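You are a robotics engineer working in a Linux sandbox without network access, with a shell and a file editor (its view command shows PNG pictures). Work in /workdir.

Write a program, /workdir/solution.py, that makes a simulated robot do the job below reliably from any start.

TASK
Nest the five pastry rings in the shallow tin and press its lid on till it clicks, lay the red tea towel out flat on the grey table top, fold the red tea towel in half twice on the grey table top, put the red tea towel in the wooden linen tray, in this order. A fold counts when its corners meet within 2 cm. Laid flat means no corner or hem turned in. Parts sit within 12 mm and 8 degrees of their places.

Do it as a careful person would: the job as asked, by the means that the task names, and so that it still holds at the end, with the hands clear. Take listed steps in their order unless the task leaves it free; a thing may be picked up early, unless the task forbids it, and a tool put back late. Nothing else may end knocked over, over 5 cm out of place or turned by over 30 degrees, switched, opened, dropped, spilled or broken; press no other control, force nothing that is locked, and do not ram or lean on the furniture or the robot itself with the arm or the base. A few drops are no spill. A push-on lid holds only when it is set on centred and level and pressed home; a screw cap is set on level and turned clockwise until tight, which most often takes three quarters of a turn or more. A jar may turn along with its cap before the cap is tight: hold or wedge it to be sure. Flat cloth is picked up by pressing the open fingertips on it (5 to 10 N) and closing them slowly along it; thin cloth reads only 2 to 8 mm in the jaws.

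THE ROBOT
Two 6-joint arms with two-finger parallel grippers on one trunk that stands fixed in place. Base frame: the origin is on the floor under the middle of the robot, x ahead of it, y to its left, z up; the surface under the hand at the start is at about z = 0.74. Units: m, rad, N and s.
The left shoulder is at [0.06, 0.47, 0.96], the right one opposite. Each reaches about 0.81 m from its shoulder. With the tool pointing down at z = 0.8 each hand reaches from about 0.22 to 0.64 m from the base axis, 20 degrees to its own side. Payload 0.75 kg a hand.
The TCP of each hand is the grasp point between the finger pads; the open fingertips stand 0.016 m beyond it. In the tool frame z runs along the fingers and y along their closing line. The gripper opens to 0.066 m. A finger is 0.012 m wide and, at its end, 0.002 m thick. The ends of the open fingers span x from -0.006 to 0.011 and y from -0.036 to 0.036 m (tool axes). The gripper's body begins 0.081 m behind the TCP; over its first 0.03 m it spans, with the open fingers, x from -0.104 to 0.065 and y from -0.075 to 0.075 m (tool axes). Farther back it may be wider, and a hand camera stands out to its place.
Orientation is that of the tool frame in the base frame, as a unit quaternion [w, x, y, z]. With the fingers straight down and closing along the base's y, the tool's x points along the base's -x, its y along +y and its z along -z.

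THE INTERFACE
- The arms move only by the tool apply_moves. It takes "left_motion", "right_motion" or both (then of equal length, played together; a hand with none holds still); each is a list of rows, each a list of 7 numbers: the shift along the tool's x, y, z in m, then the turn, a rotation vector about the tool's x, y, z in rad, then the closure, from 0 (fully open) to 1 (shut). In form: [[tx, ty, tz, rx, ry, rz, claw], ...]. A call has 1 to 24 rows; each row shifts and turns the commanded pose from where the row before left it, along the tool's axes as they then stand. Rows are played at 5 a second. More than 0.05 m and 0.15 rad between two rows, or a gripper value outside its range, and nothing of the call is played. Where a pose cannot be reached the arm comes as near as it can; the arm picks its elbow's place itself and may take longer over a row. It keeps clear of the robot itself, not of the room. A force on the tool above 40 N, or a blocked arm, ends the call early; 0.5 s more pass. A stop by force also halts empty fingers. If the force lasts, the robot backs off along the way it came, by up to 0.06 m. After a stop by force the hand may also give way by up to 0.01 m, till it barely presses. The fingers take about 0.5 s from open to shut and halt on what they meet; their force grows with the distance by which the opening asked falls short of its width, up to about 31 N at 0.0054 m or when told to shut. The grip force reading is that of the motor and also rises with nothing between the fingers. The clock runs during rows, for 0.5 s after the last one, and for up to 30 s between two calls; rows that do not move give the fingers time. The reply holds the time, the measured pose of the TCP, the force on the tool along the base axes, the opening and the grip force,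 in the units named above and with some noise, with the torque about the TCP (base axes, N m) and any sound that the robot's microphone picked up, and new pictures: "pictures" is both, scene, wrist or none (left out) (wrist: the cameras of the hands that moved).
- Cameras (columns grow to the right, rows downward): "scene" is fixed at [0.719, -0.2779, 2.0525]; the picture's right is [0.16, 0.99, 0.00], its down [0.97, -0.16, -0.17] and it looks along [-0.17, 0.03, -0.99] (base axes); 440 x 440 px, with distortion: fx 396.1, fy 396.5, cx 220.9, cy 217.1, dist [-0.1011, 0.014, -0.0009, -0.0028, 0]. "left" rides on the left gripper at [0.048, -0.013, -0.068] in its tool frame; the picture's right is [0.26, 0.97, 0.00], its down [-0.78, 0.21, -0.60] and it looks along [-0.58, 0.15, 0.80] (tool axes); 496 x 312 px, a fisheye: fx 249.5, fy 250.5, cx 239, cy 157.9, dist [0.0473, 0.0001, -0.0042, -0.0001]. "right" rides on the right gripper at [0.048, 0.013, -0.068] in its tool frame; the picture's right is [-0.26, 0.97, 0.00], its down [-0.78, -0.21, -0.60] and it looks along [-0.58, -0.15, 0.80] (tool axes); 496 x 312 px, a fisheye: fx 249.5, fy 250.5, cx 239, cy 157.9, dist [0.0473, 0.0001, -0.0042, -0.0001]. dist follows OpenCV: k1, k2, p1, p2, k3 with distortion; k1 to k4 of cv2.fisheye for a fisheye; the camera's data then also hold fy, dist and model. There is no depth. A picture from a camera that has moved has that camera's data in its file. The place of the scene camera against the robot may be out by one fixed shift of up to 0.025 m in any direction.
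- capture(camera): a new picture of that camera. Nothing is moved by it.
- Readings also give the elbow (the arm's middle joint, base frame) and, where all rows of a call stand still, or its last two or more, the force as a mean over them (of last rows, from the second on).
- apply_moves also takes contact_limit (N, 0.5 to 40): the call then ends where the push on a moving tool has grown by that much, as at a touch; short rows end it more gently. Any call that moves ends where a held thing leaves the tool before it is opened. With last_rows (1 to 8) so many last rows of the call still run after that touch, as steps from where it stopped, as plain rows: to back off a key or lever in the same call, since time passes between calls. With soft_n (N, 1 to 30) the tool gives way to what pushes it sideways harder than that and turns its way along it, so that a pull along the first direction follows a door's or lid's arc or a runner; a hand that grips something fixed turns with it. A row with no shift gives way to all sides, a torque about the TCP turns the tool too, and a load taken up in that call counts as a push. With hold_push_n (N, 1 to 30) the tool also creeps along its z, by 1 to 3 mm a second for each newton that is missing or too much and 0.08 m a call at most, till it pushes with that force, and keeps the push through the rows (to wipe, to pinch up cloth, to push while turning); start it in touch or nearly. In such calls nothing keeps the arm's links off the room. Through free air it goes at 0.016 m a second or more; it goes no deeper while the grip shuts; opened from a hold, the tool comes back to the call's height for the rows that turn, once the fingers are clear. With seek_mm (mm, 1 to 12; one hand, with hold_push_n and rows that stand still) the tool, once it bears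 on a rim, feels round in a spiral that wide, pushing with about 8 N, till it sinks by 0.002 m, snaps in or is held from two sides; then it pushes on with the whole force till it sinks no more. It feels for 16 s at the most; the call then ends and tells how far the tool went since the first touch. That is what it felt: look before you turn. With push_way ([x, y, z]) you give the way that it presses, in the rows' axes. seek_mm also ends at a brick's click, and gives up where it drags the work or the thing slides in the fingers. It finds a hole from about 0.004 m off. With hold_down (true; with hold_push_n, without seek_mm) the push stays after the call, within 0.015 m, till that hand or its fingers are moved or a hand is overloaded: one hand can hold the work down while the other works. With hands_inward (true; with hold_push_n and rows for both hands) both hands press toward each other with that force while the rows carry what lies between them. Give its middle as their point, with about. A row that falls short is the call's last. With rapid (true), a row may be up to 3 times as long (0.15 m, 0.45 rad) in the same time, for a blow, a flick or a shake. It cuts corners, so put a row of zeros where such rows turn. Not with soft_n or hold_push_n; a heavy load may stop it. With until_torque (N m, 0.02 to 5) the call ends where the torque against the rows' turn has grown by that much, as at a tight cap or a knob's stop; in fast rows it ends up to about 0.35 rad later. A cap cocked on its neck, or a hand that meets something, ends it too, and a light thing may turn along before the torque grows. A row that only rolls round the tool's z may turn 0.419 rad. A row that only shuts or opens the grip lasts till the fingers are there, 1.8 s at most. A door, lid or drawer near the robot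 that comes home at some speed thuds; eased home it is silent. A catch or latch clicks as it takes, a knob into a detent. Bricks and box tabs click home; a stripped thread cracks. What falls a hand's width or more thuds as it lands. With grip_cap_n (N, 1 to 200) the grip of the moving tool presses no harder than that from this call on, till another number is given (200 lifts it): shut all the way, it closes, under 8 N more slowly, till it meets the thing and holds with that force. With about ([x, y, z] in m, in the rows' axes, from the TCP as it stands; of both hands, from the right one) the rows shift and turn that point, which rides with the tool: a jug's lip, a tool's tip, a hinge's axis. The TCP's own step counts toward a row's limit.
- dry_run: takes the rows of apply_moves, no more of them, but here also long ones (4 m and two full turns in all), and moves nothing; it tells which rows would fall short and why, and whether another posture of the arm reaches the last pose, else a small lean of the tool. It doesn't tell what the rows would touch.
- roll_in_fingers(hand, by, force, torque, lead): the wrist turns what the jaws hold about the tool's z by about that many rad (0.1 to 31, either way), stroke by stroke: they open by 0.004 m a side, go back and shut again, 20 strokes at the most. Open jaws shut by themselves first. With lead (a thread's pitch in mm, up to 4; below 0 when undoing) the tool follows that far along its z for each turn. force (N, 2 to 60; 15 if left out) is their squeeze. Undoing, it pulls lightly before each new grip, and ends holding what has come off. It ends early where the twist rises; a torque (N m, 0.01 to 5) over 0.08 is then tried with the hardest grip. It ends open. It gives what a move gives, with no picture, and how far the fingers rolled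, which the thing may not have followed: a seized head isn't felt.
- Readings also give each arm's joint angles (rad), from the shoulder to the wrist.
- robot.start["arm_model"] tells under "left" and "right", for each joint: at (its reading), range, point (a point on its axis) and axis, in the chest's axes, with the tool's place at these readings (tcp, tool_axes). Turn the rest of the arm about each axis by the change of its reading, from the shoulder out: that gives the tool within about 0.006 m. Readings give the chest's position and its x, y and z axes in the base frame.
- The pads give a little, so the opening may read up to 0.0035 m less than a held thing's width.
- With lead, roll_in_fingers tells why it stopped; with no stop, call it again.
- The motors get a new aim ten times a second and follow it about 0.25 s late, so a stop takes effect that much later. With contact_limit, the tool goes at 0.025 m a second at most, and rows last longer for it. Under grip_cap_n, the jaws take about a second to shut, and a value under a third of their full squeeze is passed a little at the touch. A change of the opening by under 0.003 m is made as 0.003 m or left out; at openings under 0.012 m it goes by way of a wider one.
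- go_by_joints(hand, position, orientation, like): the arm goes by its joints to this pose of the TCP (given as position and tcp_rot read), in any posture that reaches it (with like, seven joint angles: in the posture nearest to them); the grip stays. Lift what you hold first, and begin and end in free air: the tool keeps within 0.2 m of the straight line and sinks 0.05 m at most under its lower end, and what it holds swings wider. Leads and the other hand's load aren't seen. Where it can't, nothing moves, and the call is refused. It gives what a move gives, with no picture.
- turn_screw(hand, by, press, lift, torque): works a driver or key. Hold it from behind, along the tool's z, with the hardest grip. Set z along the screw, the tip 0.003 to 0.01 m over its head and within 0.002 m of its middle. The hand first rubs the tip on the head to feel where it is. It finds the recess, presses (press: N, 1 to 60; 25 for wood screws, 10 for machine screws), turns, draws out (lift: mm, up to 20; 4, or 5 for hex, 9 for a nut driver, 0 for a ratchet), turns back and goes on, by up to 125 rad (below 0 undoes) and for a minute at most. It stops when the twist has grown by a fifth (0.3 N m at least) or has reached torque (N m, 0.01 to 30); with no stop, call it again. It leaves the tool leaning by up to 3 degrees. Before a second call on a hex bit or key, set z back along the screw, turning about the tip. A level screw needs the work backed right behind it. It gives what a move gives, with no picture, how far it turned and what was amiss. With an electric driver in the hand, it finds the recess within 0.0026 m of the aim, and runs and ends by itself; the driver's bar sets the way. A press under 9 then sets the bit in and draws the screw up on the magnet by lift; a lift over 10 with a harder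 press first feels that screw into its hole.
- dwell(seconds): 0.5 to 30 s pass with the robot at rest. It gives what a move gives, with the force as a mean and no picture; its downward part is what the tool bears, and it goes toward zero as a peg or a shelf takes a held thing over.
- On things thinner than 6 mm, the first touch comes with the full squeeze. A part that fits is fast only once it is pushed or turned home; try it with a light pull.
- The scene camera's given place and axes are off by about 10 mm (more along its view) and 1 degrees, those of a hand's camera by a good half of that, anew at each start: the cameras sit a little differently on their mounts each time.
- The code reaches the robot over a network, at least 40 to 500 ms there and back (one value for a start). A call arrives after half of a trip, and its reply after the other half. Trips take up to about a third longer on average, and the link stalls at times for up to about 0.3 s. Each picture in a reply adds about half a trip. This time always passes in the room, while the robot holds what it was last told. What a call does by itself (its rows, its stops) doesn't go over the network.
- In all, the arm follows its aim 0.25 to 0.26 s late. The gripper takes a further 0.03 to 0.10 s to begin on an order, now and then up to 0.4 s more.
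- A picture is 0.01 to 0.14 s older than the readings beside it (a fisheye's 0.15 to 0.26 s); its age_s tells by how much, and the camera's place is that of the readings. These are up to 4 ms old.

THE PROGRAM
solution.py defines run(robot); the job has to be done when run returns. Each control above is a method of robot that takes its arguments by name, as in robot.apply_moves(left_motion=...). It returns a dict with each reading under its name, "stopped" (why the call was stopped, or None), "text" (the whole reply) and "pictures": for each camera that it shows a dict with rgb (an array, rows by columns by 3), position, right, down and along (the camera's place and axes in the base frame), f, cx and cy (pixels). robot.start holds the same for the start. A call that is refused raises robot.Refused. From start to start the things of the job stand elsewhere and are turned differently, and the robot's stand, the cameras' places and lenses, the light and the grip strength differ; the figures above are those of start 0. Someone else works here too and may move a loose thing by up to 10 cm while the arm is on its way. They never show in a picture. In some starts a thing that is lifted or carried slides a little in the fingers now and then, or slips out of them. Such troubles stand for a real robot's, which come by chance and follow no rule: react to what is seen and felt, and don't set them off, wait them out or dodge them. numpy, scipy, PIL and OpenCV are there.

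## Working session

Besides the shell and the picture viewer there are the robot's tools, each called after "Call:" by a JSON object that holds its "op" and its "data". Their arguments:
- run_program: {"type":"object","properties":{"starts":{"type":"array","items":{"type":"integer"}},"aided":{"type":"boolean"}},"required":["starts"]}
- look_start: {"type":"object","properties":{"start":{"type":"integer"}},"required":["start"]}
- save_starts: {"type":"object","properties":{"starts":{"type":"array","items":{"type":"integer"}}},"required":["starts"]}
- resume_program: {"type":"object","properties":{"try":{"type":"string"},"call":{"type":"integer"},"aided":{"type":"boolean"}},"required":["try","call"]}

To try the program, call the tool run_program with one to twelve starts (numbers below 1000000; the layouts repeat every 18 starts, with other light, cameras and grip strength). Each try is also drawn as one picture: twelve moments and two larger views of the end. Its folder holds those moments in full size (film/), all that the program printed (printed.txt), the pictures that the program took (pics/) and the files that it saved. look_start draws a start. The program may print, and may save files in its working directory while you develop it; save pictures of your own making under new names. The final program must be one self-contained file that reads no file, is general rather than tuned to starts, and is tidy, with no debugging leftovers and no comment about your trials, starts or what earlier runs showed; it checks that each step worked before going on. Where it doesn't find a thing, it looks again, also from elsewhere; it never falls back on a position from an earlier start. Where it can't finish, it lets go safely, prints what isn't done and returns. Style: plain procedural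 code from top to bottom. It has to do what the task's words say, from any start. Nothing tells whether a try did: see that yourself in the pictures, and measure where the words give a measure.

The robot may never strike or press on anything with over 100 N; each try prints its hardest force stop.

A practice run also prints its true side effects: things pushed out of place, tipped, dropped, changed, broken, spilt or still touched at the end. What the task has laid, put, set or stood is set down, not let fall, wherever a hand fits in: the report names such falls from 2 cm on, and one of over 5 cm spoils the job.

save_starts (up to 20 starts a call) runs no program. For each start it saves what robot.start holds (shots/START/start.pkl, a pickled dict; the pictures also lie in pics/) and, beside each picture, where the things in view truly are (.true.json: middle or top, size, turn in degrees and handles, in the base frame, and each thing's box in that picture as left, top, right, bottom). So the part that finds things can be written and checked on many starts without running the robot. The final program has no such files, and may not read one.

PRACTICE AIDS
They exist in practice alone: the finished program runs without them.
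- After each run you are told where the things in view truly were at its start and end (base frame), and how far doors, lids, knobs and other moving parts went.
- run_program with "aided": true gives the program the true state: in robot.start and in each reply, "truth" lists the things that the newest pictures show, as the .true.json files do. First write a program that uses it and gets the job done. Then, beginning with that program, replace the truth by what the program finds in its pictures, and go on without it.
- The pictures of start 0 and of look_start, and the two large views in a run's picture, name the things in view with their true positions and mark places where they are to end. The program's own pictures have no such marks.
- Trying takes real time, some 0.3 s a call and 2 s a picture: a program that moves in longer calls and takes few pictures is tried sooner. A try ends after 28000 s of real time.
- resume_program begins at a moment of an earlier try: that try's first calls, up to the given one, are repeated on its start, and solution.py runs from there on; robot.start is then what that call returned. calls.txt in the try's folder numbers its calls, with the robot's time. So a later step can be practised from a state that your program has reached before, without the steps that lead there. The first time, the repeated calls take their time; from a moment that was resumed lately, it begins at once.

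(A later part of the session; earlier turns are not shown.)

```bash
cd /workdir && cat exp/e77.py && cat src/80_towel.py
```

```text
def swing_try(near, v):
    y, far, room, slant = S['lane'], near + 0.40, 0.5, 0.0
    while slack('left', *reaching('left', np.array([far, y + slant + HALF_GRIP, TABLE + 0.535]), 45, room)) < 0.22:
        if slant < 0.02: slant += 0.005
        else: far -= 0.005
    k = (1, 1.14)[v % 2]
    zs = ((0.555, 0.55, 0.54, 0.535, 0.495, 0.41, 0.34, 0.28), (0.555, 0.55, 0.545, 0.535, 0.52, 0.45, 0.36, 0.28))[v // 2]
    backs = (0.19 * k, 0.095 * k, 0.008 * k, 0, 0, 0.015, 0.055, 0.11)
    carry([(0.32, y, TABLE + 0.15, 0)], HALF_GRIP)
    carry([(far - 0.28 * k, y + slant, TABLE + 0.555, 0)], HALF_GRIP, room, rest=12)
    t0 = S['reading']['clock']
    sweep([(far - back, y + slant, TABLE + z, 0) for back, z in zip(backs, zs)], HALF_GRIP, room)
    dt = S['reading']['clock'] - t0
    a = np.array(truth()['red tea towel']['own_corners'])
    if S['throws'] < 4: snap('swung', *HANDS)
    carry([(near + 0.135, y, TABLE + 0.13, 0), (near + 0.05, y, TABLE + 0.05, 0), (near + 0.036, y, TABLE + 0.03, 0),
           (near + 0.046, y, TABLE + 0.02, 0)], HALF_GRIP, speed=0.12)
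    if S['throws'] < 4: snap('laid', *HANDS)
    t = truth()['red tea towel']; b = np.array(t['own_corners'])
    print('THROW', S['throws'], 'v', v, 'far %.3f slant %.3f dt %.1f' % (far, slant, dt), 'reach', mm(a[2:, 0] - far), 'end', mm(b[2:, 0] - near), 'y', mm(b[2:, 1] - y), 'open', t['lies_open'])
    S['throws'] += 1
def run(robot):
    prepare(robot); S['limit'] = 330; S['variant'] = 1; S['pics'] = []; S['throws'] = 0
    try:
        skip_rings(); S['views'] = []; clear_lane()
        views, plan = survey_lane()
        near = np.clip(find_back(views) - TOWEL[0] - 0.035, 0.215, 0.25)
        outline = towel_outline(plan)
        corners = {h: outermost(outline, 135 * SIDE[h]) for h in HANDS}
        draw_out_corners(corners)
        grip_corners({h: (corners[h], -45 * SIDE[h], 0) for h in HANDS}, {'left': 45, 'right': -45})
        print('near', near, 'lane', S['lane'])
        for n in range(8):
            swing_try(near, (start_number() + n) % 4)
    except Exception:
        print('Error', traceback.format_exc()[-500:])
    save(); savelog()


# ---------------------------------------------------------------- spreading the towel

HALF_GRIP = 0.146           # half the distance of the hands that hold a short edge by its corners


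def table_views(places, distance=0.33):
    return [look_from({'right': overhead_pose('right', at_height(place, TABLE), distance, yaw)})['right']
            for *place, yaw in places]


def find_tray():
    for shift in (0.0, 0.06):
        views = table_views([(0.42, -0.58, 0), (0.52 - shift, -0.42 - shift, 10), (0.33 + shift, -0.36 - shift, 10)])
        tray = find_slab(TRAY, views, (0.1, -0.9), (0.8, -0.05))
        if tray:
            print('tray', tray[:2])  # dev
            return tray
    raise Trouble('the linen tray was not found')


def draw_tray(tray, distance):
    """Draw the tray so far to the left (or, below 0, to the right) with the fingertips inside its leading wall."""
    middle, yaw, _ = tray
    way = level(yaw + 90) * np.sign(level(yaw + 90)[1] * distance)
    start = at_height(middle + (TRAY[1] / 2 - 0.025) * way, TABLE + 0.017)
    end = start + 0.017 * way + [0, distance, 0]
    first, last = (reaching('right', point, 0) for point in (start, end))
    fly('right', first, 0.84, claw=1)
    travel({'right': [reaching('right', start + 0.017 * way, 0), last]}, speed=0.06)
    travel({'right': [(last[0] - 0.008 * way, last[1]), (last[0] - 0.008 * way + 0.07 * UP, last[1])]}, speed=0.1)


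def clear_lane():
    """Choose where the towel is to lie, beside the board, and draw the tray out of the way."""
    rest_hand('left')
    left = min(*slab_corners(S['board'])[:, 1], S['things']['tin'][0][1] - 0.036, 0.11)
    S['lane'] = left - 0.03 - TOWEL[1] / 2
    home = tray = find_tray()
    for _ in range(3):
        overlap = slab_corners(tray)[:, 1].max() - (S['lane'] - TOWEL[1] / 2 - 0.045)
        if overlap < 0:
            return
        draw_tray(tray, -overlap - 0.014)
        tray = find_tray()
        S['drawn'] = home[0][1] - tray[0][1]
    raise Trouble('the tray would not move aside')


def survey_lane():
    y = S['lane']
    views = table_views([(0.32, y + 0.08, 10), (0.62, y + 0.1, 30), (0.64, y - 0.1, 10), (0.36, y - 0.08, 0)], 0.3)
    S['charted'] = views  # dev
    return views, chart(views, (0.16, y - 0.3), (0.84, y + 0.26), step=0.002)


def draw_out_corners(corners):
    """Draw the two near corners of the crumpled towel apart so that they lie flat."""
    for h in ('right', 'left'):
        tip, inward, _ = see_corners({h: (corners[h], -45 * SIDE[h], 0)})[h]
        corners[h] = np.array([0.248, S['lane'] + 0.16 * SIDE[h], CLOTH_TOP])
        slide({h: (tip + 0.022 * level(inward), corners[h] + 0.022 * level(inward))})
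        if h == 'right':
            move(h, *overhead_pose(h, corners[h], 0.19, 0))


def swing_out(near):
    """Swing the hanging towel away from the robot, and draw it back until it lies flat with its near edge here."""
    y, far, room = S['lane'], near + 0.40, 0.5
    while slack('left', *reaching('left', np.array([far, y + HALF_GRIP, TABLE + 0.535]), 45, room)) < 0.14:
        far -= 0.005
    carry([(0.32, y, TABLE + 0.15, 0)], HALF_GRIP)
    carry([(far - 0.28, y, TABLE + 0.555, 0)], HALF_GRIP, room, rest=12)
    stroke = [(0.19, 0.555), (0.095, 0.55), (0.008, 0.54), (0.0, 0.535), (0.0, 0.495), (0.015, 0.41), (0.055, 0.34), (0.11, 0.28)]
    sweep([(far - back, y, TABLE + z, 0) for back, z in stroke], HALF_GRIP, room)
    carry([(near + 0.135, y, TABLE + 0.13, 0), (near + 0.05, y, TABLE + 0.05, 0), (near + 0.036, y, TABLE + 0.03, 0),
           (near + 0.046, y, TABLE + 0.02, 0)], HALF_GRIP, speed=0.12)


def lay_near_corners(near):
    """Let go of the held corners and press them out flat. The right one is soft and tends to stand on its tip,
    so the inner finger first pins the cloth beside it and draws that in."""
    width = 0.036

    def pose(h, out, lean=0, opening=width):
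        outward, angle = level(135 * SIDE[h]), np.radians(lean)
        pin = np.array([near + 0.046, S['lane'] + SIDE[h] * HALF_GRIP, TABLE + 0.002]) + out * outward
        return leaning(h, pin + opening / 2 * (np.cos(angle) * outward + np.sin(angle) * UP), [45 * SIDE[h]], 135 * SIDE[h], lean)

    pinning = pose('right', 0, 20, 0)
    press = bear_down({'right': pinning}, 4)['right'] - pinning[0]
    open_outward({h: level(135 * SIDE[h]) for h in HANDS}, width)
    travel({'right': [(p + press, R) for p, R in (pose('right', -0.022, 20), pose('right', -0.022))]}, speed=0.06)
    starts = {'left': pose('left', -0.004), 'right': pose('right', -0.022)}
    aims = bear_down(starts, 4)
    travel({h: [(aims[h] + (pose(h, 0.006)[0] - p), pose(h, 0.006)[1])] for h, (p, R) in starts.items()}, speed=0.06)
    travel({h: [(tool(h)[0] + 0.06 * UP, tool(h)[1])] for h in HANDS}, speed=0.1)


def measure_flat(plan):
    """The four corners of the towel, from the near left one round, and whether it lies flat between them."""
    outline = towel_outline(plan)
    found = [find_corner(plan, outermost(outline, way + 180), way, 0.03) for way in (-45, 45, 135, -135)]
    corners = np.array([tip for tip, _, _ in found])
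    sides = norm(corners - np.roll(corners, -1, axis=0))
    tucked = [blunt(outline, way, plan['step']) for way in (-45, 45, 135, -135)]
    area = len(outline) * plan['step'] ** 2 / TOWEL.prod()
    print('flat?', corners[:, :2].round(3).tolist(), 'sides', sides.round(3), 'tucked', tucked, 'area %.2f' % area, 'scores', np.round([f[2] for f in found], 2))  # dev
    return corners, bool(np.all(sides > TOWEL[[1, 0, 1, 0]] - 0.025) and not any(tucked) and area > 0.94)


def spread_towel():
    """Lay the towel out flat. Returns its corners."""
    S['tag'] = 'flatten'  # dev
    views, plan = survey_lane()
    near = np.clip(find_back(views) - TOWEL[0] - 0.035, 0.215, 0.25)
    for _ in range(6):
        outline = towel_outline(plan)
        corners = {h: outermost(outline, 135 * SIDE[h]) for h in HANDS}
        if norm(corners['left'] - corners['right']) < 0.28:
            draw_out_corners(corners)
        grip_corners({h: (corners[h], -45 * SIDE[h], 0) for h in HANDS}, {'left': 45, 'right': -45})
        try:
            swing_out(near)
            lay_near_corners(near)
        except Slip:
            put_cloth_down()
        rest_hand('left')
        _, plan = survey_lane()
        towel_truth('flat near %.3f' % near)  # dev
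        corners, flat = measure_flat(plan)
        if flat:
            return corners
    raise Trouble('the towel would not lie flat')
```

```bash
cd /workdir && cat src/85_fold.py
```

```text
# ---------------------------------------------------------------- folding the towel and putting it away

LEAN = {'left': -25, 'right': 10}       # how far the fingertips swing outward as they lay a corner down


def take_over(starts, ends, ahead, marks, **options):
    """Take the held corners through marks (share of the way, height) from their starts toward their ends.
    The hands turn as the corners do."""
    reply = travel({h: [laying_pose(h, at_height(starts[h] + share * (ends[h] - starts[h]), TABLE + z), ahead, share)
                        for share, z in marks] for h in HANDS}, speed=0.12, **options)
    check_hold()
    return reply


def laying_pose(h, point, ahead, share=1.0):
    yaws = [ahead + S['facing'][h] + twist * SIDE[h] * share for twist in (90, 80, 70)]
    return leaning(h, point, yaws, ahead + 45 * SIDE[h], LEAN[h] * share, S['tilt'][h])


def within(h, corner, ahead, back, inward):
    """The point so far back from a far corner, and so far toward the other one."""
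    return corner - back * level(ahead) - inward * level(ahead + 90 * SIDE[h])


def draw_in(length, roll):
    """Lift the held edge toward the robot until nearly half of the towel hangs; the hands roll to keep its hem up.
    Returns the heading of the fold, where the hands are, where the far corners should be and the marks of the way there."""
    across = at_height(tips('left') - tips('right'), 0)
    ahead, middle, rise = heading(across) - 90, (tips('left') + tips('right')) / 2, 0.625 * length - 0.054
    back = middle - (min(tips(h)[0] for h in HANDS) - 0.215) * level(ahead)
    S['tilt'] = {h: roll - np.degrees(np.arcsin(tool(h)[1][2, 0])) for h in HANDS}
    marks = [at_height(middle + share * (back - middle), TABLE + z * rise) for share, z in ((0.5, 0.5), (1, 1), (1, 0.77))]
    travel({h: [laying_pose(h, place + SIDE[h] * (across / 2 + 0.002 * unit(across)), ahead, 0) for place in marks] for h in HANDS},
           speed=0.15)
    check_hold()
    pairs('drawn in'); mark('drawn in')  # dev
    starts = {h: tips(h) for h in HANDS}
    corners = {h: at_height(within(h, starts[h], ahead, -0.64 * length, -0.032), CLOTH_TOP) for h in HANDS}
    return ahead, starts, corners, [(0.25, 0.72 * rise), (0.5, 0.59 * rise), (0.78, 0.09), (0.94, 0.048)]


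def set_down(ends, ahead, height):
    """The left hand lets its corner drop. The right one pins its corner, opens, combs it out and pats it flat."""
    out = {h: level(ahead + 45 * SIDE[h]) for h in HANDS}
    settle_both({h: laying_pose(h, at_height(ends[h], TABLE + z), ahead) for h, z in zip(HANDS, (0.027, height + 0.009))},
                within=0.002, speed=0.06)
    pairs('over'); mark('over')  # dev
    if S['variant']: bear_down({'right': laying_pose('right', at_height(ends['right'], TABLE + height), ahead)}, 3); pairs('pinned')  # dev
    work_jaws(['left'], [0.03] * 4)
    pairs('left open')  # dev
    p, R = tool('left')
    travel({'left': [(p + 0.025 * out['left'] + 0.014 * UP, R), (p + 0.03 * out['left'] + 0.07 * UP, R)]}, speed=0.08)
    pairs('left gone')  # dev
    if not S['variant']: bear_down({'right': laying_pose('right', at_height(ends['right'], TABLE + height), ahead)}, 3)
    pairs('down'); mark('down'); print('pin off', mm(tips('right') - at_height(ends['right'], TABLE)))  # dev
    p, R = open_outward({'right': out['right']}, 0.036)['right']
    pairs('opened')  # dev
    settle('right', p + 0.007 * UP, R, within=0.002, tries=2, speed=0.06)
    pairs('eased')  # dev
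    move('right', p + 0.007 * UP + 0.033 * out['right'], R, speed=0.05)
    pairs('combed')  # dev
    bear_down({'right': (p + 0.033 * out['right'], R)}, 4)
    move('right', tool('right')[0] + 0.06 * UP, R)


def first_fold(corners):
    """Take the near edge of the flat towel over to the far one."""
    S['tag'] = 'fold 1'  # dev
    near = grip_corners({h: (corners[k], -45 * SIDE[h], 0) for k, h in enumerate(HANDS)}, {'left': -135, 'right': 135})
    end, side = match_print(S['close up']['right'], near['right'], 45, [(0, 0), (0, 0.5), (0.5, 0), (0.5, 0.5)], 0.01)[2]
    S['stripes'] = end, 0.5 - side
    print('stripes', end, side); pairs('scraped 1'); mark('scraped 1')  # dev
    ahead, starts, far, marks = draw_in(TOWEL[0], 6)
    tails = {'left': (0.047, 0.0235), 'right': (0.046, 0.044)}
    reply = take_over(starts, {h: within(h, far[h], ahead, *tails[h]) for h in HANDS}, ahead, marks[:3], rest=2, pictures='wrist')
    keep('half over fold 1', [look(h, reply) for h in HANDS]); pairs('half over')  # dev
    fits = {h: match_print(look(h, reply), far[h], ahead - 135 * SIDE[h], [stripes], 0.04)
            for h, stripes in zip(HANDS, ((0.5 - end, 0.5 - side), (side, 0.5 - end)))}
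    print('far corners', [('%.3f' % fits[h][0], mm(fits[h][1]), mm(fits[h][1] - far[h])) for h in HANDS])  # dev
    surer = min(HANDS, key=lambda h: fits[h][0])
    if abs(norm(fits['left'][1] - fits['right'][1]) - TOWEL[1]) < 0.025:
        far = {h: fits[h][1] for h in HANDS}
    else:
        far = {h: far[h] + fits[surer][1] - far[surer] for h in HANDS}
    ends = {h: within(h, far[h], ahead, *tails[h]) for h in HANDS}
    across = ends['left'] - ends['right']
    excess = max(0, norm(across) - norm(starts['left'] - starts['right']) - 0.002)
    ends = {h: ends[h] - SIDE[h] * excess / 2 * unit(across) for h in HANDS}
    print('excess', mm(excess), 'span', mm(norm(across)))  # dev
    take_over(starts, ends, ahead, marks[3:])
    set_down(ends, ahead, 0.005)
    pairs('FOLD1'); mark('fold 1'); S['tag'] = 'after 1'  # dev
    see_corners({h: (far[h], ahead - 135 * SIDE[h], 0) for h in HANDS})  # dev
    return (far['left'] + far['right']) / 2 - TOWEL[0] / 4 * level(ahead), ahead


def find_folded(guess, ahead):
    """The middle of the folded towel, the heading of its edges that lies nearest to ahead, and its size."""
    rest_hand('left')
    views = table_views([(guess[0] + 0.05, guess[1] + 0.03, 20), (guess[0] - 0.05, guess[1] - 0.03, 0)], 0.33)
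    keep('folded', views)  # dev
    outline = towel_outline(chart(views, guess - 0.26, guess + 0.26, TABLE + 0.008, 0.002))
    (x, y), size, angle = cv2.minAreaRect((1000 * outline[:, :2]).astype(np.float32))
    quarter = round((ahead - angle) / 90)
    size = np.array(size)[::-1 if quarter % 2 else 1] / 1000
    print('folded', round(x), round(y), size, angle + 90 * quarter)  # dev
    return np.array([x / 1000, y / 1000, CLOTH_TOP]), angle + 90 * quarter, size


def turn_folded(middle, ahead, goal, way, radius):
    """Turn the folded towel on the table until it has its middle at the goal and its heading ahead has become way."""
    for _ in range(3):
        turn_on_table(middle, goal, 1.08 * (way - ahead), radius)
        middle, found, size = find_folded(goal, way)
        ahead = found if size[0] < size[1] else found + 90 * np.sign(ahead - way)
        pairs('turned')  # dev
        if abs(ahead - way) < 12 and norm(middle - goal) < 0.035:
            return middle, ahead, size
    raise Trouble('the folded towel could not be turned')


def second_fold(middle, ahead):
    """Turn the doubled towel so that its right edge is near, and take that over to the far one."""
    S['tag'] = 'fold 2'  # dev
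    middle, across, size = turn_folded(middle, ahead, np.array([0.45, S['lane'] + 0.045, CLOTH_TOP]), -82, 0.105)
    mark('turned')  # dev
    ahead = across + 90
    grip_corners({h: (middle - size[1] / 2 * level(ahead) - SIDE[h] * size[0] / 2 * level(across) + 0.005 * UP * (h == 'left'),
                      ahead - 45 * SIDE[h], -30) for h in HANDS}, {'left': -135, 'right': -45})
    pairs('scraped 2'); mark('scraped 2')  # dev
    ahead, starts, far, marks = draw_in(TOWEL[1], 0)
    reply = take_over(starts, {h: within(h, far[h], ahead, 0.033, 0.032) for h in HANDS}, ahead, marks[:2], rest=2, pictures='wrist')
    view, guess = look('right', reply), far['right'] + 0.003 * UP
    keep('half over fold 2', [look(h, reply) for h in HANDS]); pairs('half over')  # dev
    outer = corner_in(view, guess, ahead + 135, guess[2])[0]
    upper = match_print(view, outer, ahead + 135, [S['stripes']], 0.015)[1]
    print('far corner 2', mm(outer), 'from guess', mm(outer - guess), 'upper', mm(upper - outer))  # dev
    corner = (outer + upper) / 2
    shift = within('right', corner, ahead, 0.0225, 0.027) - starts['right']
    ends = {h: starts[h] + shift for h in HANDS}
    take_over(starts, ends, ahead, marks[2:])
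    set_down(ends, ahead, 0.008)
    stack('FOLD2'); mark('fold 2'); S['tag'] = 'after 2'  # dev
    see_corners({'right': (corner, ahead + 135, 0)})  # dev
    return at_height(within('right', corner, ahead, TOWEL[1] / 4, TOWEL[0] / 4), CLOTH_TOP), ahead


def restore_tray():
    """Draw the tray back by as much as it was drawn aside. Returns it."""
    tray = find_tray()
    home = tray[0][1] + S['drawn']
    for _ in range(3):
        if abs(S['drawn']) < 0.015:
            break
        draw_tray(tray, S['drawn'])
        tray = find_tray()
        S['drawn'] = home - tray[0][1]
    return tray


def in_tray(tray):
    """Whether the towel lies within the tray's walls."""
    views = table_views([(tray[0][0], tray[0][1] + 0.04, 0), (tray[0][0] - 0.04, tray[0][1] + 0.1, 25)], 0.33)
    keep('tray', views[:1])  # dev
    outline = towel_outline(chart(views, tray[0] - 0.4, tray[0] + 0.4, TABLE + 0.015, 0.002))
    print('in tray by', mm(np.percentile(inside(tray, outline), [0, 1])))  # dev
    return np.percentile(inside(tray, outline), 1) > 0.0


def put_away(middle, ahead):
    """Turn the towel's spine to the tray, draw the tray back, and take the towel over its wall by the spine."""
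    h, width, spare = 'right', 0.058, 0.004
    width, spare = ((0.058, 0.004), (0.046, 0.008))[start_number() // 2 % 2]  # dev
    rest_hand('left')
    yaw = (find_tray()[1] + 90) % 180 - 90
    middle, inward, size = turn_folded(middle, ahead, np.array([0.41, S['lane'] + 0.05, CLOTH_TOP]), yaw + 90, 0.095)
    stack('spun'); mark('spun')  # dev
    tray = restore_tray()
    yaw = (tray[1] + 90) % 180 - 90
    end = tray[0] - 0.072 * level(yaw + 90)
    for _ in range(4):
        middle, inward, size = find_folded(middle, inward)
        if not scrape({h: pinching_pose(h, middle - (size[0] / 2 + spare - width / 2) * level(inward), inward, -90)},
                      {h: level(inward)}, width):
            release([h])
            width = 0.058  # dev
            continue
        stack('gripped'); mark('gripped'); snap('gripped', h)  # dev
        start = tips(h)
        length = (start - end) @ level(yaw + 90)
        marks = [(min(0.3, length - 0.02), 0.035, 0), (min(0.24, length - 0.04), 0.07, 15), (0.165, 0.07, 25),
                 (0.12, 0.04, 25), (0.07, 0.03, 20), (0, 0.022, 5)]
        print('variant', S['variant'], 'length', length)  # dev
        for short, z, lean in marks:
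            if short < length or not short:
                travel({h: [leaning(h, at_height(end + short / length * (start - end), TABLE + z), [yaw], yaw - 90, lean)]}, speed=0.1)
                stack('drag'); snap('drag %d' % (short * 1000), h)  # dev
        stack('laid')  # dev
        work_jaws([h], [0.05] * 4)
        travel({h: [(tool(h)[0] + 0.08 * UP, tool(h)[1])]}, speed=0.1)
        stack('TRAY'); mark('in tray')  # dev
        if in_tray(tray):
            return
        middle = (middle + tray[0] * [1, 1, 0] + CLOTH_TOP * UP) / 2
    raise Trouble('the folded towel would not go into the tray')
```

```bash
cd /workdir && cat src/70_cloth.py && cat src/90_run.py
```

```text
# ---------------------------------------------------------------- seeing the towel

TOWEL = np.array([0.51, 0.35])
CHECK = 0.039               # one red and one white stripe of its print
CLOTH_TOP = TABLE + 0.003


def cloth_pixels(view, points, step):
    """For points of a level plane: whether this picture shows them, and whether it shows the towel there."""
    uv = project(view, points)
    t, light = sample(view['tint'], uv), np.exp(sample(view['shade'], uv)[..., 1]) - 25
    redness = cv2.GaussianBlur(t[..., 0] + 0.6 * t[..., 1], (0, 0), 0.0008 / step)
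    seen = sample(view['free'], uv) > 0.99
    red = cv2.morphologyEx(((redness > 0.33) & seen & (t[..., 1] > -0.45)).astype(np.uint8), cv2.MORPH_OPEN, disc(1))
    near = seen & (cv2.dilate(red, disc(int(0.022 / step))) > 0)
    grey = near & (np.abs(redness) < 0.04)
    table = np.percentile(light[grey], 60) if grey.any() else 0
    pale = near & (redness > 0.05) & (t[..., 1] > -0.17) & (light > 1.06 * table)
    cloth = cv2.morphologyEx(((red > 0) | pale).astype(np.uint8), cv2.MORPH_CLOSE, disc(int(0.004 / step)))
    cloth = cv2.morphologyEx(ndimage.binary_fill_holes(cloth).astype(np.uint8), cv2.MORPH_OPEN, disc(int(0.002 / step)))
    dark = cv2.dilate(((light < 0.45 * table) & (cloth == 0)).astype(np.uint8), disc(2))
    return seen & (dark == 0), cloth


def chart(views, low, high, z=CLOTH_TOP, step=0.001):
    """A map of a level plane: 1 on the towel, 0 off it and 0.5 where no picture tells."""
    points = plane(low, high, z, step)
    total, weights = 0.5e-9, 1e-9
    for view in views:
        seen, cloth = cloth_pixels(view, points, step)
        ray = view['place'] - points
        weight = seen * (ray[..., 2] / norm(ray) ** 3) ** 2
        total, weights = total + weight * cloth, weights + weight
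    return dict(points=points, step=step, cloth=(total / weights).astype(np.float32))


def on_chart(plan, points):
    return sample(plan['cloth'], ((points[..., :2] - plan['points'][0, 0, :2]) / plan['step'])[..., ::-1], 0.5)


def find_corner(plan, guess, inward, radius=0.04):
    """The towel's corner near this place that opens about this way: its tip, its middle heading and a score."""
    plan = dict(plan, cloth=cv2.GaussianBlur(plan['cloth'], (0, 0), 0.0015 / plan['step']))
    along = np.arange(0.004, 0.05, 0.003)[:, None]

    def score(tip, first, last):
        total = 0
        for way, side in ((first, 90), (last, -90)):
            hem = tip[..., None, :] + along * level(way)
            for offset in (0.003, 0.012, -0.003, -0.012):
                total = total + np.sign(offset) * on_chart(plan, hem + offset * level(way + side)).mean(-1) / 4
        return total

    tips = plane(guess - radius, guess + radius, plan['points'][0, 0, 2], 0.003).reshape(-1, 3)
    ways = inward + np.arange(-48, 49, 8)
    scores = np.array([score(tips, way - 45, way + 45) for way in ways])
    i, j = np.unravel_index(scores.argmax(), scores.shape)
    start = np.r_[1000 * tips[j, :2], ways[i] - 45, ways[i] + 45]
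    fit = minimize(lambda x: 2e-4 * (x[3] - x[2] - 90) ** 2 - score(at_height(x / 1000, 0), x[2], x[3]), start,
                   method='Nelder-Mead', options=dict(initial_simplex=np.r_[[start], start + 3 * np.eye(4)], xatol=0.1))
    keep_chart(plan, [(at_height(fit.x / 1000, tips[0, 2]), fit.x[2:].mean(), -fit.fun)])  # dev
    return at_height(fit.x / 1000, tips[0, 2]), fit.x[2:].mean(), -fit.fun


def match_print(view, guess, inward, choices, radius):
    """The corner whose checks fit the picture best: its misfit, its tip and its first stripes.
    choices: for both hems, anticlockwise, whether the first stripe along the other one is red (0) or white (0.5)."""
    step, size = 0.001, 0.06
    points = plane(guess - radius - size, guess + radius + size + step / 2, guess[2], step)
    pixels = project(view, points)
    seen = (sample(view['free'], pixels) > 0.99).astype(np.float32)
    red = np.clip(sample(view['tint'][..., 0] + 0.6 * view['tint'][..., 1], pixels) / 0.5, 0, 1.4)
    patch = plane((-size, -size), (size + step / 2,) * 2, 0, step)
    best = (np.inf,)
    for way in inward + np.arange(-12, 13, 3):
        u, v = (patch @ level(way + side) for side in (-45, 45))
        window = ((np.minimum(u, v) > -0.015) & (np.maximum(u, 0) + np.maximum(v, 0) < size) & (norm(patch) < size))
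        for stripes in choices:
            a, b = ((w / CHECK + first) % 1 < 0.5 for w, first in zip((u, v), stripes))
            model = (0.2 + 0.8 * (a | b) + 0.4 * (a & b)) * (np.minimum(u, v) > 0)
            model = cv2.GaussianBlur(model.astype(np.float32), (0, 0), 1)
            misfit = sum(cv2.matchTemplate(seen * image, window.astype(np.float32) * kernel, cv2.TM_CCORR)
                         for image, kernel in ((red ** 2 - 0.15, 1), (red, -2 * model), (1, model ** 2)))
            misfit = 0.15 + misfit / window.sum()
            i, j = np.unravel_index(misfit.argmin(), misfit.shape)
            if misfit[i, j] < best[0]:
                best = (misfit[i, j], points[i + len(patch) // 2, j + len(patch) // 2], stripes)
    return best


def towel_outline(plan):
    """The points of the largest patch of towel on a map."""
    labels, count = ndimage.label(plan['cloth'] > 0.6)
    sizes = np.bincount(labels.ravel())[1:]
    if not count or sizes.max() * plan['step'] ** 2 < 0.01:
        raise Trouble('the towel was not found')
    return plan['points'][labels == 1 + sizes.argmax()]


def outermost(points, way):
    return points[np.argmax(points @ level(way))]


def blunt(outline, inward, step):
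    """Whether the corner that opens this way is cut off, as it is with its tip tucked under."""
    depths = [outline @ level(inward + turn) for turn in (-20, -10, 0, 10, 20)]
    return max(np.sum(depth < depth.min() + 0.012) for depth in depths) * step ** 2 > 0.00061


def find_back(views):
    """How far ahead the table top is clear: up to the first shadow and edge that run across it."""
    points = plane((0.66, -0.32), (0.86, 0.04), TABLE, 0.002)
    shade = mosaic(views, points, lambda view: view['shade'][..., 2])
    edges = np.median(np.abs(shade[4:] - shade[:-4]) * (shade[4:] * shade[:-4] > 0), axis=1)
    return points[2 + np.argmax(np.r_[edges[:-1] > 0.045, True]), 0, 0] + 0.018


# ---------------------------------------------------------------- handling cloth

PAD = np.array([PAD_X, 0.0, TIP])       # the middle between the fingertips, in the tool's axes
REST = {'left': (np.array([0.30, 0.24, 0.97]), hand_axes(-40)), 'right': (np.array([0.30, -0.40, 0.97]), hand_axes(20))}


def tips(h):
    p, R = tool(h)
    return p + R @ PAD


def posed(point, R):
    """The tool pose with the fingertips at this point."""
    return point - R @ PAD, R


def leaning(h, point, yaws, toward, lean, tilt=0):
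    """The tool pose with the fingertips at this point and swung toward a heading, in the first of the yaws that suits.
    Across that, the hand has as nearly this tilt as the arm allows."""
    R = rot(np.radians(lean) * np.cross(level(toward), UP))
    return handiest(h, [(abs(more) / 20 + abs(yaw - yaws[0]) / 8, posed(point, R @ hand_axes(yaw, tilt + more)), [])
                        for more in range(-40, 50, 5) for yaw in yaws])


def reaching(h, point, yaw, room=0.1):
    """The tool pose with the fingertips at this point and this heading, leaning no more than the joints' room needs."""
    outward, best = level(heading(point - shoulder(h))), (-np.inf, None)
    near = norm((point - shoulder(h))[:2]) < 0.6 and point[0] < 0.3
    for tilt in np.radians(np.arange(0, 112, 2)):
        z = np.sin(tilt) * (level(180) if near and point[2] < 0.9 else outward) - np.cos(tilt) * UP
        y = unit(np.cross(level(yaw), z))
        R = np.array([np.cross(y, z), y, z]).T
        best = max(best, (slack(h, point - R @ PAD, R), (point - R @ PAD, R)), key=lambda choice: choice[0])
        if best[0] > room:
            break
    return best[1]


def rest_hand(h):
    fly(h, REST[h], 0.9, claw=0)


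def overhead_pose(h, point, distance, yaw):
    """A pose from which the hand's camera sees a point as nearly from straight above as the arm allows."""
    choices = []
    for turn in (0, -20, 20, -40, 40):
        for tilt in range(-25, 41, 5):
            R = hand_axes(yaw + turn, tilt)
            choices.append((abs(turn) / 40 + (tilt + 25) / 20, (viewing(h, point, R, distance), R), []))
    return handiest(h, choices)


def look_from(poses):
    reply = fly_both(poses, 0.83, claw=0, rest=3, pictures='wrist')
    return {h: look(h, reply) for h in poses}


def corner_in(view, guess, inward, z=CLOTH_TOP):
    S['charted'] = view  # dev
    return find_corner(chart([view], guess - 0.11, guess + 0.11, z), guess, inward)


def see_corners(guesses):
    """Each hand looks closely at a corner, given as (place, heading inward, heading of the hand)."""
    S['close up'] = look_from({h: overhead_pose(h, place + 0.02 * level(inward), 0.19, yaw)
                               for h, (place, inward, yaw) in guesses.items()})
    keep(S.get('tag'), S['close up'].values())  # dev
    return {h: corner_in(S['close up'][h], place, inward, place[2]) for h, (place, inward, _) in guesses.items()}


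def bear_down(poses, force):
    """Lower the aims below these poses until each tool bears so many newtons more than in free air.
    The soft joints would let the fingertips slide away from the shoulder, so the aims also come in."""
    aims, lowering = {h: p.copy() for h, (p, R) in poses.items()}, list(poses)
    for _ in range(10):
        travel({h: [(aims[h], poses[h][1])] for h in lowering}, speed=0.07)
        for h in list(lowering):
            missing = min(force + 3.5 - S['reading'][h + '_contact_force'][2], 8)
            outward = at_height(aims[h] - shoulder(h), 0)
            step = -missing * (0.0006 * unit(outward) + (0.0002 + 0.003 * outward @ outward) * UP)
            if missing >= 1.5 and h not in S['adrift']:
                aims[h] = aims[h] + step - 0.6 * at_height(tips(h) - poses[h][0] - poses[h][1] @ PAD, 0)
                continue
            lowering.remove(h)
            if missing < -7:
                print('backing off', h, missing)  # dev
                aims[h] = aims[h] + step / 2
                play({h: [(S['command'][h][0] + step / 2, S['command'][h][1])]})
        if not lowering:
            break
    return aims


def slide(strokes, force=5):
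    """Press the shut fingertips on the cloth and draw it along the table, each hand from a start to an end."""
    ways = {h: [reaching(h, start + t * (end - start), 0) for t in (0.0, 0.5, 1.0)] for h, (start, end) in strokes.items()}
    fly_both({h: (way[0][0] + 0.03 * UP, way[0][1]) for h, way in ways.items()}, 0.81, claw=1)
    aims = bear_down({h: way[0] for h, way in ways.items()}, force)
    travel({h: [(p + aims[h] - way[0][0], R) for p, R in way[1:]] for h, way in ways.items()}, speed=0.08)
    travel({h: [(tool(h)[0] + 0.04 * UP, tool(h)[1])] for h in ways})


def work_jaws(hands, widths):
    """Take the fingers through these openings, one a row. The hands stir a little so that no row waits."""
    stirs = [0.001 * (k % 2) * UP for k in range(len(widths))][::-1]
    play({h: [(S['command'][h][0] + stir, S['command'][h][1]) for stir in stirs] for h in hands},
         {h: [claw_for(w) for w in widths] for h in hands})


def squeeze(hands):
    """Fingers that halt early on cloth are opened a little and shut again until they hold it firmly."""
    for _ in range(3):
        weak = [h for h in hands if S['reading'][h + '_grip_force'] < 14]
        if not weak:
            break
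        work_jaws(weak, [max(0.0035, *(gap(h) + 0.0005 for h in weak))] * 2)
        work_jaws(weak, [0.0] * 2)


def has_cloth(h):
    return 0.0008 < gap(h) < 0.012


def pinching_pose(h, point, inward, side):
    """The fingertips round this point, closing along a heading; the hand leans along the ridge if it has to."""
    choices = []
    for tilt in range(-40, 46, 5):
        p, R = posed(point, hand_axes(inward + side, tilt))
        choices.append((abs(tilt) / 20, (p, R), [p - 0.012 * UP, p - [0.02, 0, 0]]))
    return handiest(h, choices)


def fingertips(h, inward):
    """The ends of the outer and the inner finger."""
    across = tool(h)[1][:, 1] * np.sign(tool(h)[1][:, 1] @ inward) * (gap(h) / 2 + 0.001)
    return tips(h) - across, tips(h) + across


def rocked(pose, inward, angle):
    """A pose turned about its fingertips; a positive angle lowers the outer finger."""
    R = rot(angle * np.cross(inward, UP)) @ pose[1]
    return pose[0] + (pose[1] - R) @ PAD, R


def set_fingers(poses, inward, width, force):
    """Press the open fingertips down so that both bear. Returns by how much the inner one stands higher."""
    def rock(angles):
        play({h: [rocked(S['command'][h], inward[h], angle)] for h, angle in angles.items()})
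        return {h: np.array(fingertips(h, inward[h]))[:, 2] for h in poses}

    fly_both({h: (p + 0.045 * UP, R) for h, (p, R) in poses.items()}, 0.81, claw=claw_for(width))
    settle_both({h: (p + 0.025 * UP, R) for h, (p, R) in poses.items()})
    bear_down(poses, force)
    on_outer = rock({h: 0.06 for h in poses})
    heights = rock({h: -0.12 for h in poses})
    steps = {h: heights[h][1] - on_outer[h][0] for h in poses}
    for _ in range(4):
        misses = {h: (steps[h] + 0.0002 + heights[h][0] - heights[h][1]) / (width + 0.002) for h in poses}
        if max(np.abs(list(misses.values()))) < 0.005:
            break
        heights = rock(misses)
    return steps


def scrape(poses, inward, width):
    """Pinch up all layers at an edge: the inner finger pins them, the outer one pushes their hems along the table.
    Returns whether every hand holds cloth."""
    steps = set_fingers(poses, inward, width, 7)
    pins = {h: fingertips(h, inward[h])[1] for h in poses}
    start, lead = dict(S['command']), {h: 0.003 * inward[h] for h in poses}
    widths = np.linspace(width, 0.012, 11)
    for first in (1, 6):
        paths = {}
        for h in poses:
            step = np.clip(steps[h], 0.0, 0.005)
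            paths[h] = [rocked((start[h][0] + lead[h] + inward[h] * (width - w) / 2, start[h][1]), inward[h],
                               step / (max(w, 0.016) + 0.002) - step / (width + 0.002)) for w in widths[first:first + 5]]
            paths[h].append((paths[h][-1][0] - 0.001 * UP, paths[h][-1][1]))
        if 'force' in str(play(paths, {h: [claw_for(w) for w in widths[first - 1:first + 5]] for h in poses})['stopped']):
            return False
        for h in poses:
            lead[h] = lead[h] + 0.7 * ((pins[h] - fingertips(h, inward[h])[1]) @ inward[h]) * inward[h]
    play({h: [path[-2], path[-1]] for h, path in paths.items()}, {h: [1, 1] for h in poses})
    squeeze(poses)
    S['adrift'].clear()
    travel({h: [posed(tips(h) + 0.025 * UP, R)] for h, (p, R) in poses.items()}, speed=0.08)
    print('scraped', mm(list(steps.values())), [(h, gap(h), S['reading'][h + '_grip_force']) for h in poses])  # dev
    return all(has_cloth(h) for h in poses)


def grip_corners(guesses, facing):
    """Both hands pinch up a near corner across its diagonal. Returns the corners as they lay."""
    width = 0.054
    for nearest in (0.232, 0.222, 0.215, 0.215, 0.215, 0.215):
        found = see_corners(guesses)
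        print('corners', S.get('tag'), seen(found)); pairs(S.get('tag'))  # dev
        corners = {h: at_height(found[h][0], CLOTH_TOP) for h in HANDS}
        ways = {h: np.clip(found[h][1], guesses[h][1] - 20, guesses[h][1] + 20) for h in HANDS}
        guesses = {h: (at_height(corners[h], guesses[h][0][2]), *guesses[h][1:]) for h in HANDS}
        too_near = {h: corners[h] + 0.05 * level(ways[h]) for h in HANDS if corners[h][0] < nearest}
        if min(score for _, _, score in found.values()) < 0.45:
            continue
        if too_near:
            slide({h: (start, start + [0.255 - corners[h][0], 0, 0]) for h, start in too_near.items()})
        elif scrape({h: pinching_pose(h, corners[h] + (width / 2 - 0.004) * level(ways[h]), ways[h], facing[h] + 45 * SIDE[h])
                     for h in HANDS}, {h: level(ways[h]) for h in HANDS}, width):
            S['facing'] = facing
            return corners
        else:
            release()
    raise Trouble('a corner of the towel could not be pinched up')


def turn_on_table(middle, goal, turn, radius):
    """Two fingertips press the folded towel and turn it (degrees) while its middle slides to a goal."""
    def pose(h, t):
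        across = 105 + (t - 0.5) * turn
        place = at_height(middle + [1 - (1 - t) ** 2, t ** 3, 0] * (goal - middle), CLOTH_TOP)
        return reaching(h, place + SIDE[h] * (radius + min(0.002, 0.01 * t)) * level(across), across - 100 + 20 * SIDE[h])

    fly_both({h: (pose(h, 0)[0] + 0.04 * UP, pose(h, 0)[1]) for h in HANDS}, 0.81, claw=1)
    stages = np.linspace(0, 1, int(abs(turn) / 35) + 2)
    for first, last in zip(stages, stages[1:]):
        ways = {h: [pose(h, t) for t in np.linspace(first, last, 5)] for h in HANDS}
        aims = bear_down({h: way[0] for h, way in ways.items()}, 6)
        travel({h: [(p + aims[h] - way[0][0], R) for p, R in way[1:]] for h, way in ways.items()}, speed=0.08)
    travel({h: [(tool(h)[0] + 0.04 * UP, tool(h)[1])] for h in HANDS})


def holding_poses(marks, half, room):
    """Poses of both hands that hold an edge, for marks (x, y, z and the heading across the edge) of its middle."""
    return {h: [reaching(h, np.array(middle) + half * level(ahead + 90 * SIDE[h]), ahead + S['facing'][h], room)
                for *middle, ahead in marks] for h in HANDS}


def check_hold():
    if not all(has_cloth(h) for h in HANDS):
        raise Slip('the towel slipped out of the fingers')


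def carry(marks, half, room=0.1, **options):
    """Take the edge that both hands hold through these marks, the hands ending twice half apart."""
    across = tips('left') - tips('right')
    marks = np.array([[*(tips('left') + tips('right')) / 2, heading(across) - 90], *marks])
    dense = np.concatenate([np.linspace(a, b, int(max(norm(b[:3] - a[:3]) / 0.04, abs(b[3] - a[3]) / 15)) + 2)[1:]
                            for a, b in zip(marks, marks[1:])])
    travel(holding_poses(dense, half, room), **{'speed': 0.2, **options})
    check_hold()


def sweep(marks, half, room):
    """Take the held edge through these marks quickly, one a row."""
    paths = {}
    for h, poses in holding_poses(marks, half, room).items():
        q = [read_joints(h)] + [joints_for(h, *pose) for pose in poses]
        paths[h] = [forward(h, b + friction_lead(h, b, (b - a) / 0.01)) for a, b in zip(q, q[1:])]
    play(paths, rapid=True)


def open_outward(outward, width):
    """Open the jaws by the outer fingers alone while the inner ones stay. Returns the poses that this leads to."""
    across = {h: tool(h)[1][:, 1] * np.sign(tool(h)[1][:, 1] @ way) for h, way in outward.items()}
    ends = {h: (tool(h)[0] + width / 2 * across[h], tool(h)[1]) for h in outward}
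    widths = np.linspace(0, width, 6)[1:]
    play({h: [(S['command'][h][0] + w / 2 * across[h], S['command'][h][1]) for w in widths] for h in outward},
         {h: [claw_for(w) for w in (*widths[1:], width)] for h in outward})
    return ends


def release(hands=HANDS):
    jaws({h: 0.05 for h in hands}, rows=3)
    travel({h: [(tool(h)[0] + 0.08 * UP, tool(h)[1])] for h in hands}, speed=0.12)


def put_cloth_down():
    """Lower whatever cloth the hands still hold to the table, toward the robot, and let it go."""
    for h in filter(has_cloth, HANDS):
        place = tips(h)
        low = np.array([max(0.27, place[0] - place[2] + TABLE), place[1], TABLE + 0.045])
        travel({h: routes({h: tool(h)}, {h: reaching(h, low, S['facing'][h])})[h]}, speed=0.15)
    release()


# ---------------------------------------------------------------- the job

def look_around():
    """Calibrate the arms on pictures of the table, and find the things on the board."""
    views = survey()
    S['views'] = views  # dev
    S['grey'] = {h: table_tint([view for view in views if view['hand'] == h]) for h in HANDS}
    cache_calibration()  # dev
    fly('right', (np.array([0.3, -0.35, 1.0]), hand_axes(20)), 1.0, claw=0)
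    take_stock([develop(view) for view in views])


def leave_safely():
    """Put down what the hands hold and draw the tray back."""
    if S['held']:
        set_aside()
    elif any(map(has_cloth, HANDS)):
        put_cloth_down()
    if abs(S['drawn']) > 0.03:
        rest_hand('left')
        restore_tray()


def run(robot):
    begin(robot)
    to_do = ['nest the rings', 'press the lid on', 'lay the towel flat', 'fold it twice', 'put it in the tray']
    try:
        look_around()
        nest_rings()
        to_do.pop(0)
        close_tin()
        to_do.pop(0)
        mark('lid on')  # dev
        clear_lane()
        corners = spread_towel()
        to_do.pop(0)
        middle, ahead = first_fold(corners)
        middle, ahead = second_fold(middle, ahead)
        to_do.pop(0)
        put_away(middle, ahead)
        print('DONE')  # dev
    except (Trouble, robot.Refused) as trouble:
        print('Error', traceback.format_exc()[-600:])  # dev
        print(f'Stopped because {trouble}. Not done: {", ".join(to_do)}.')
        try:
            leave_safely()
        except (Trouble, robot.Refused) as trouble:
            print(f'Things could not be left tidy because {trouble}.')
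    for h in HANDS:
        rest_hand(h)
```

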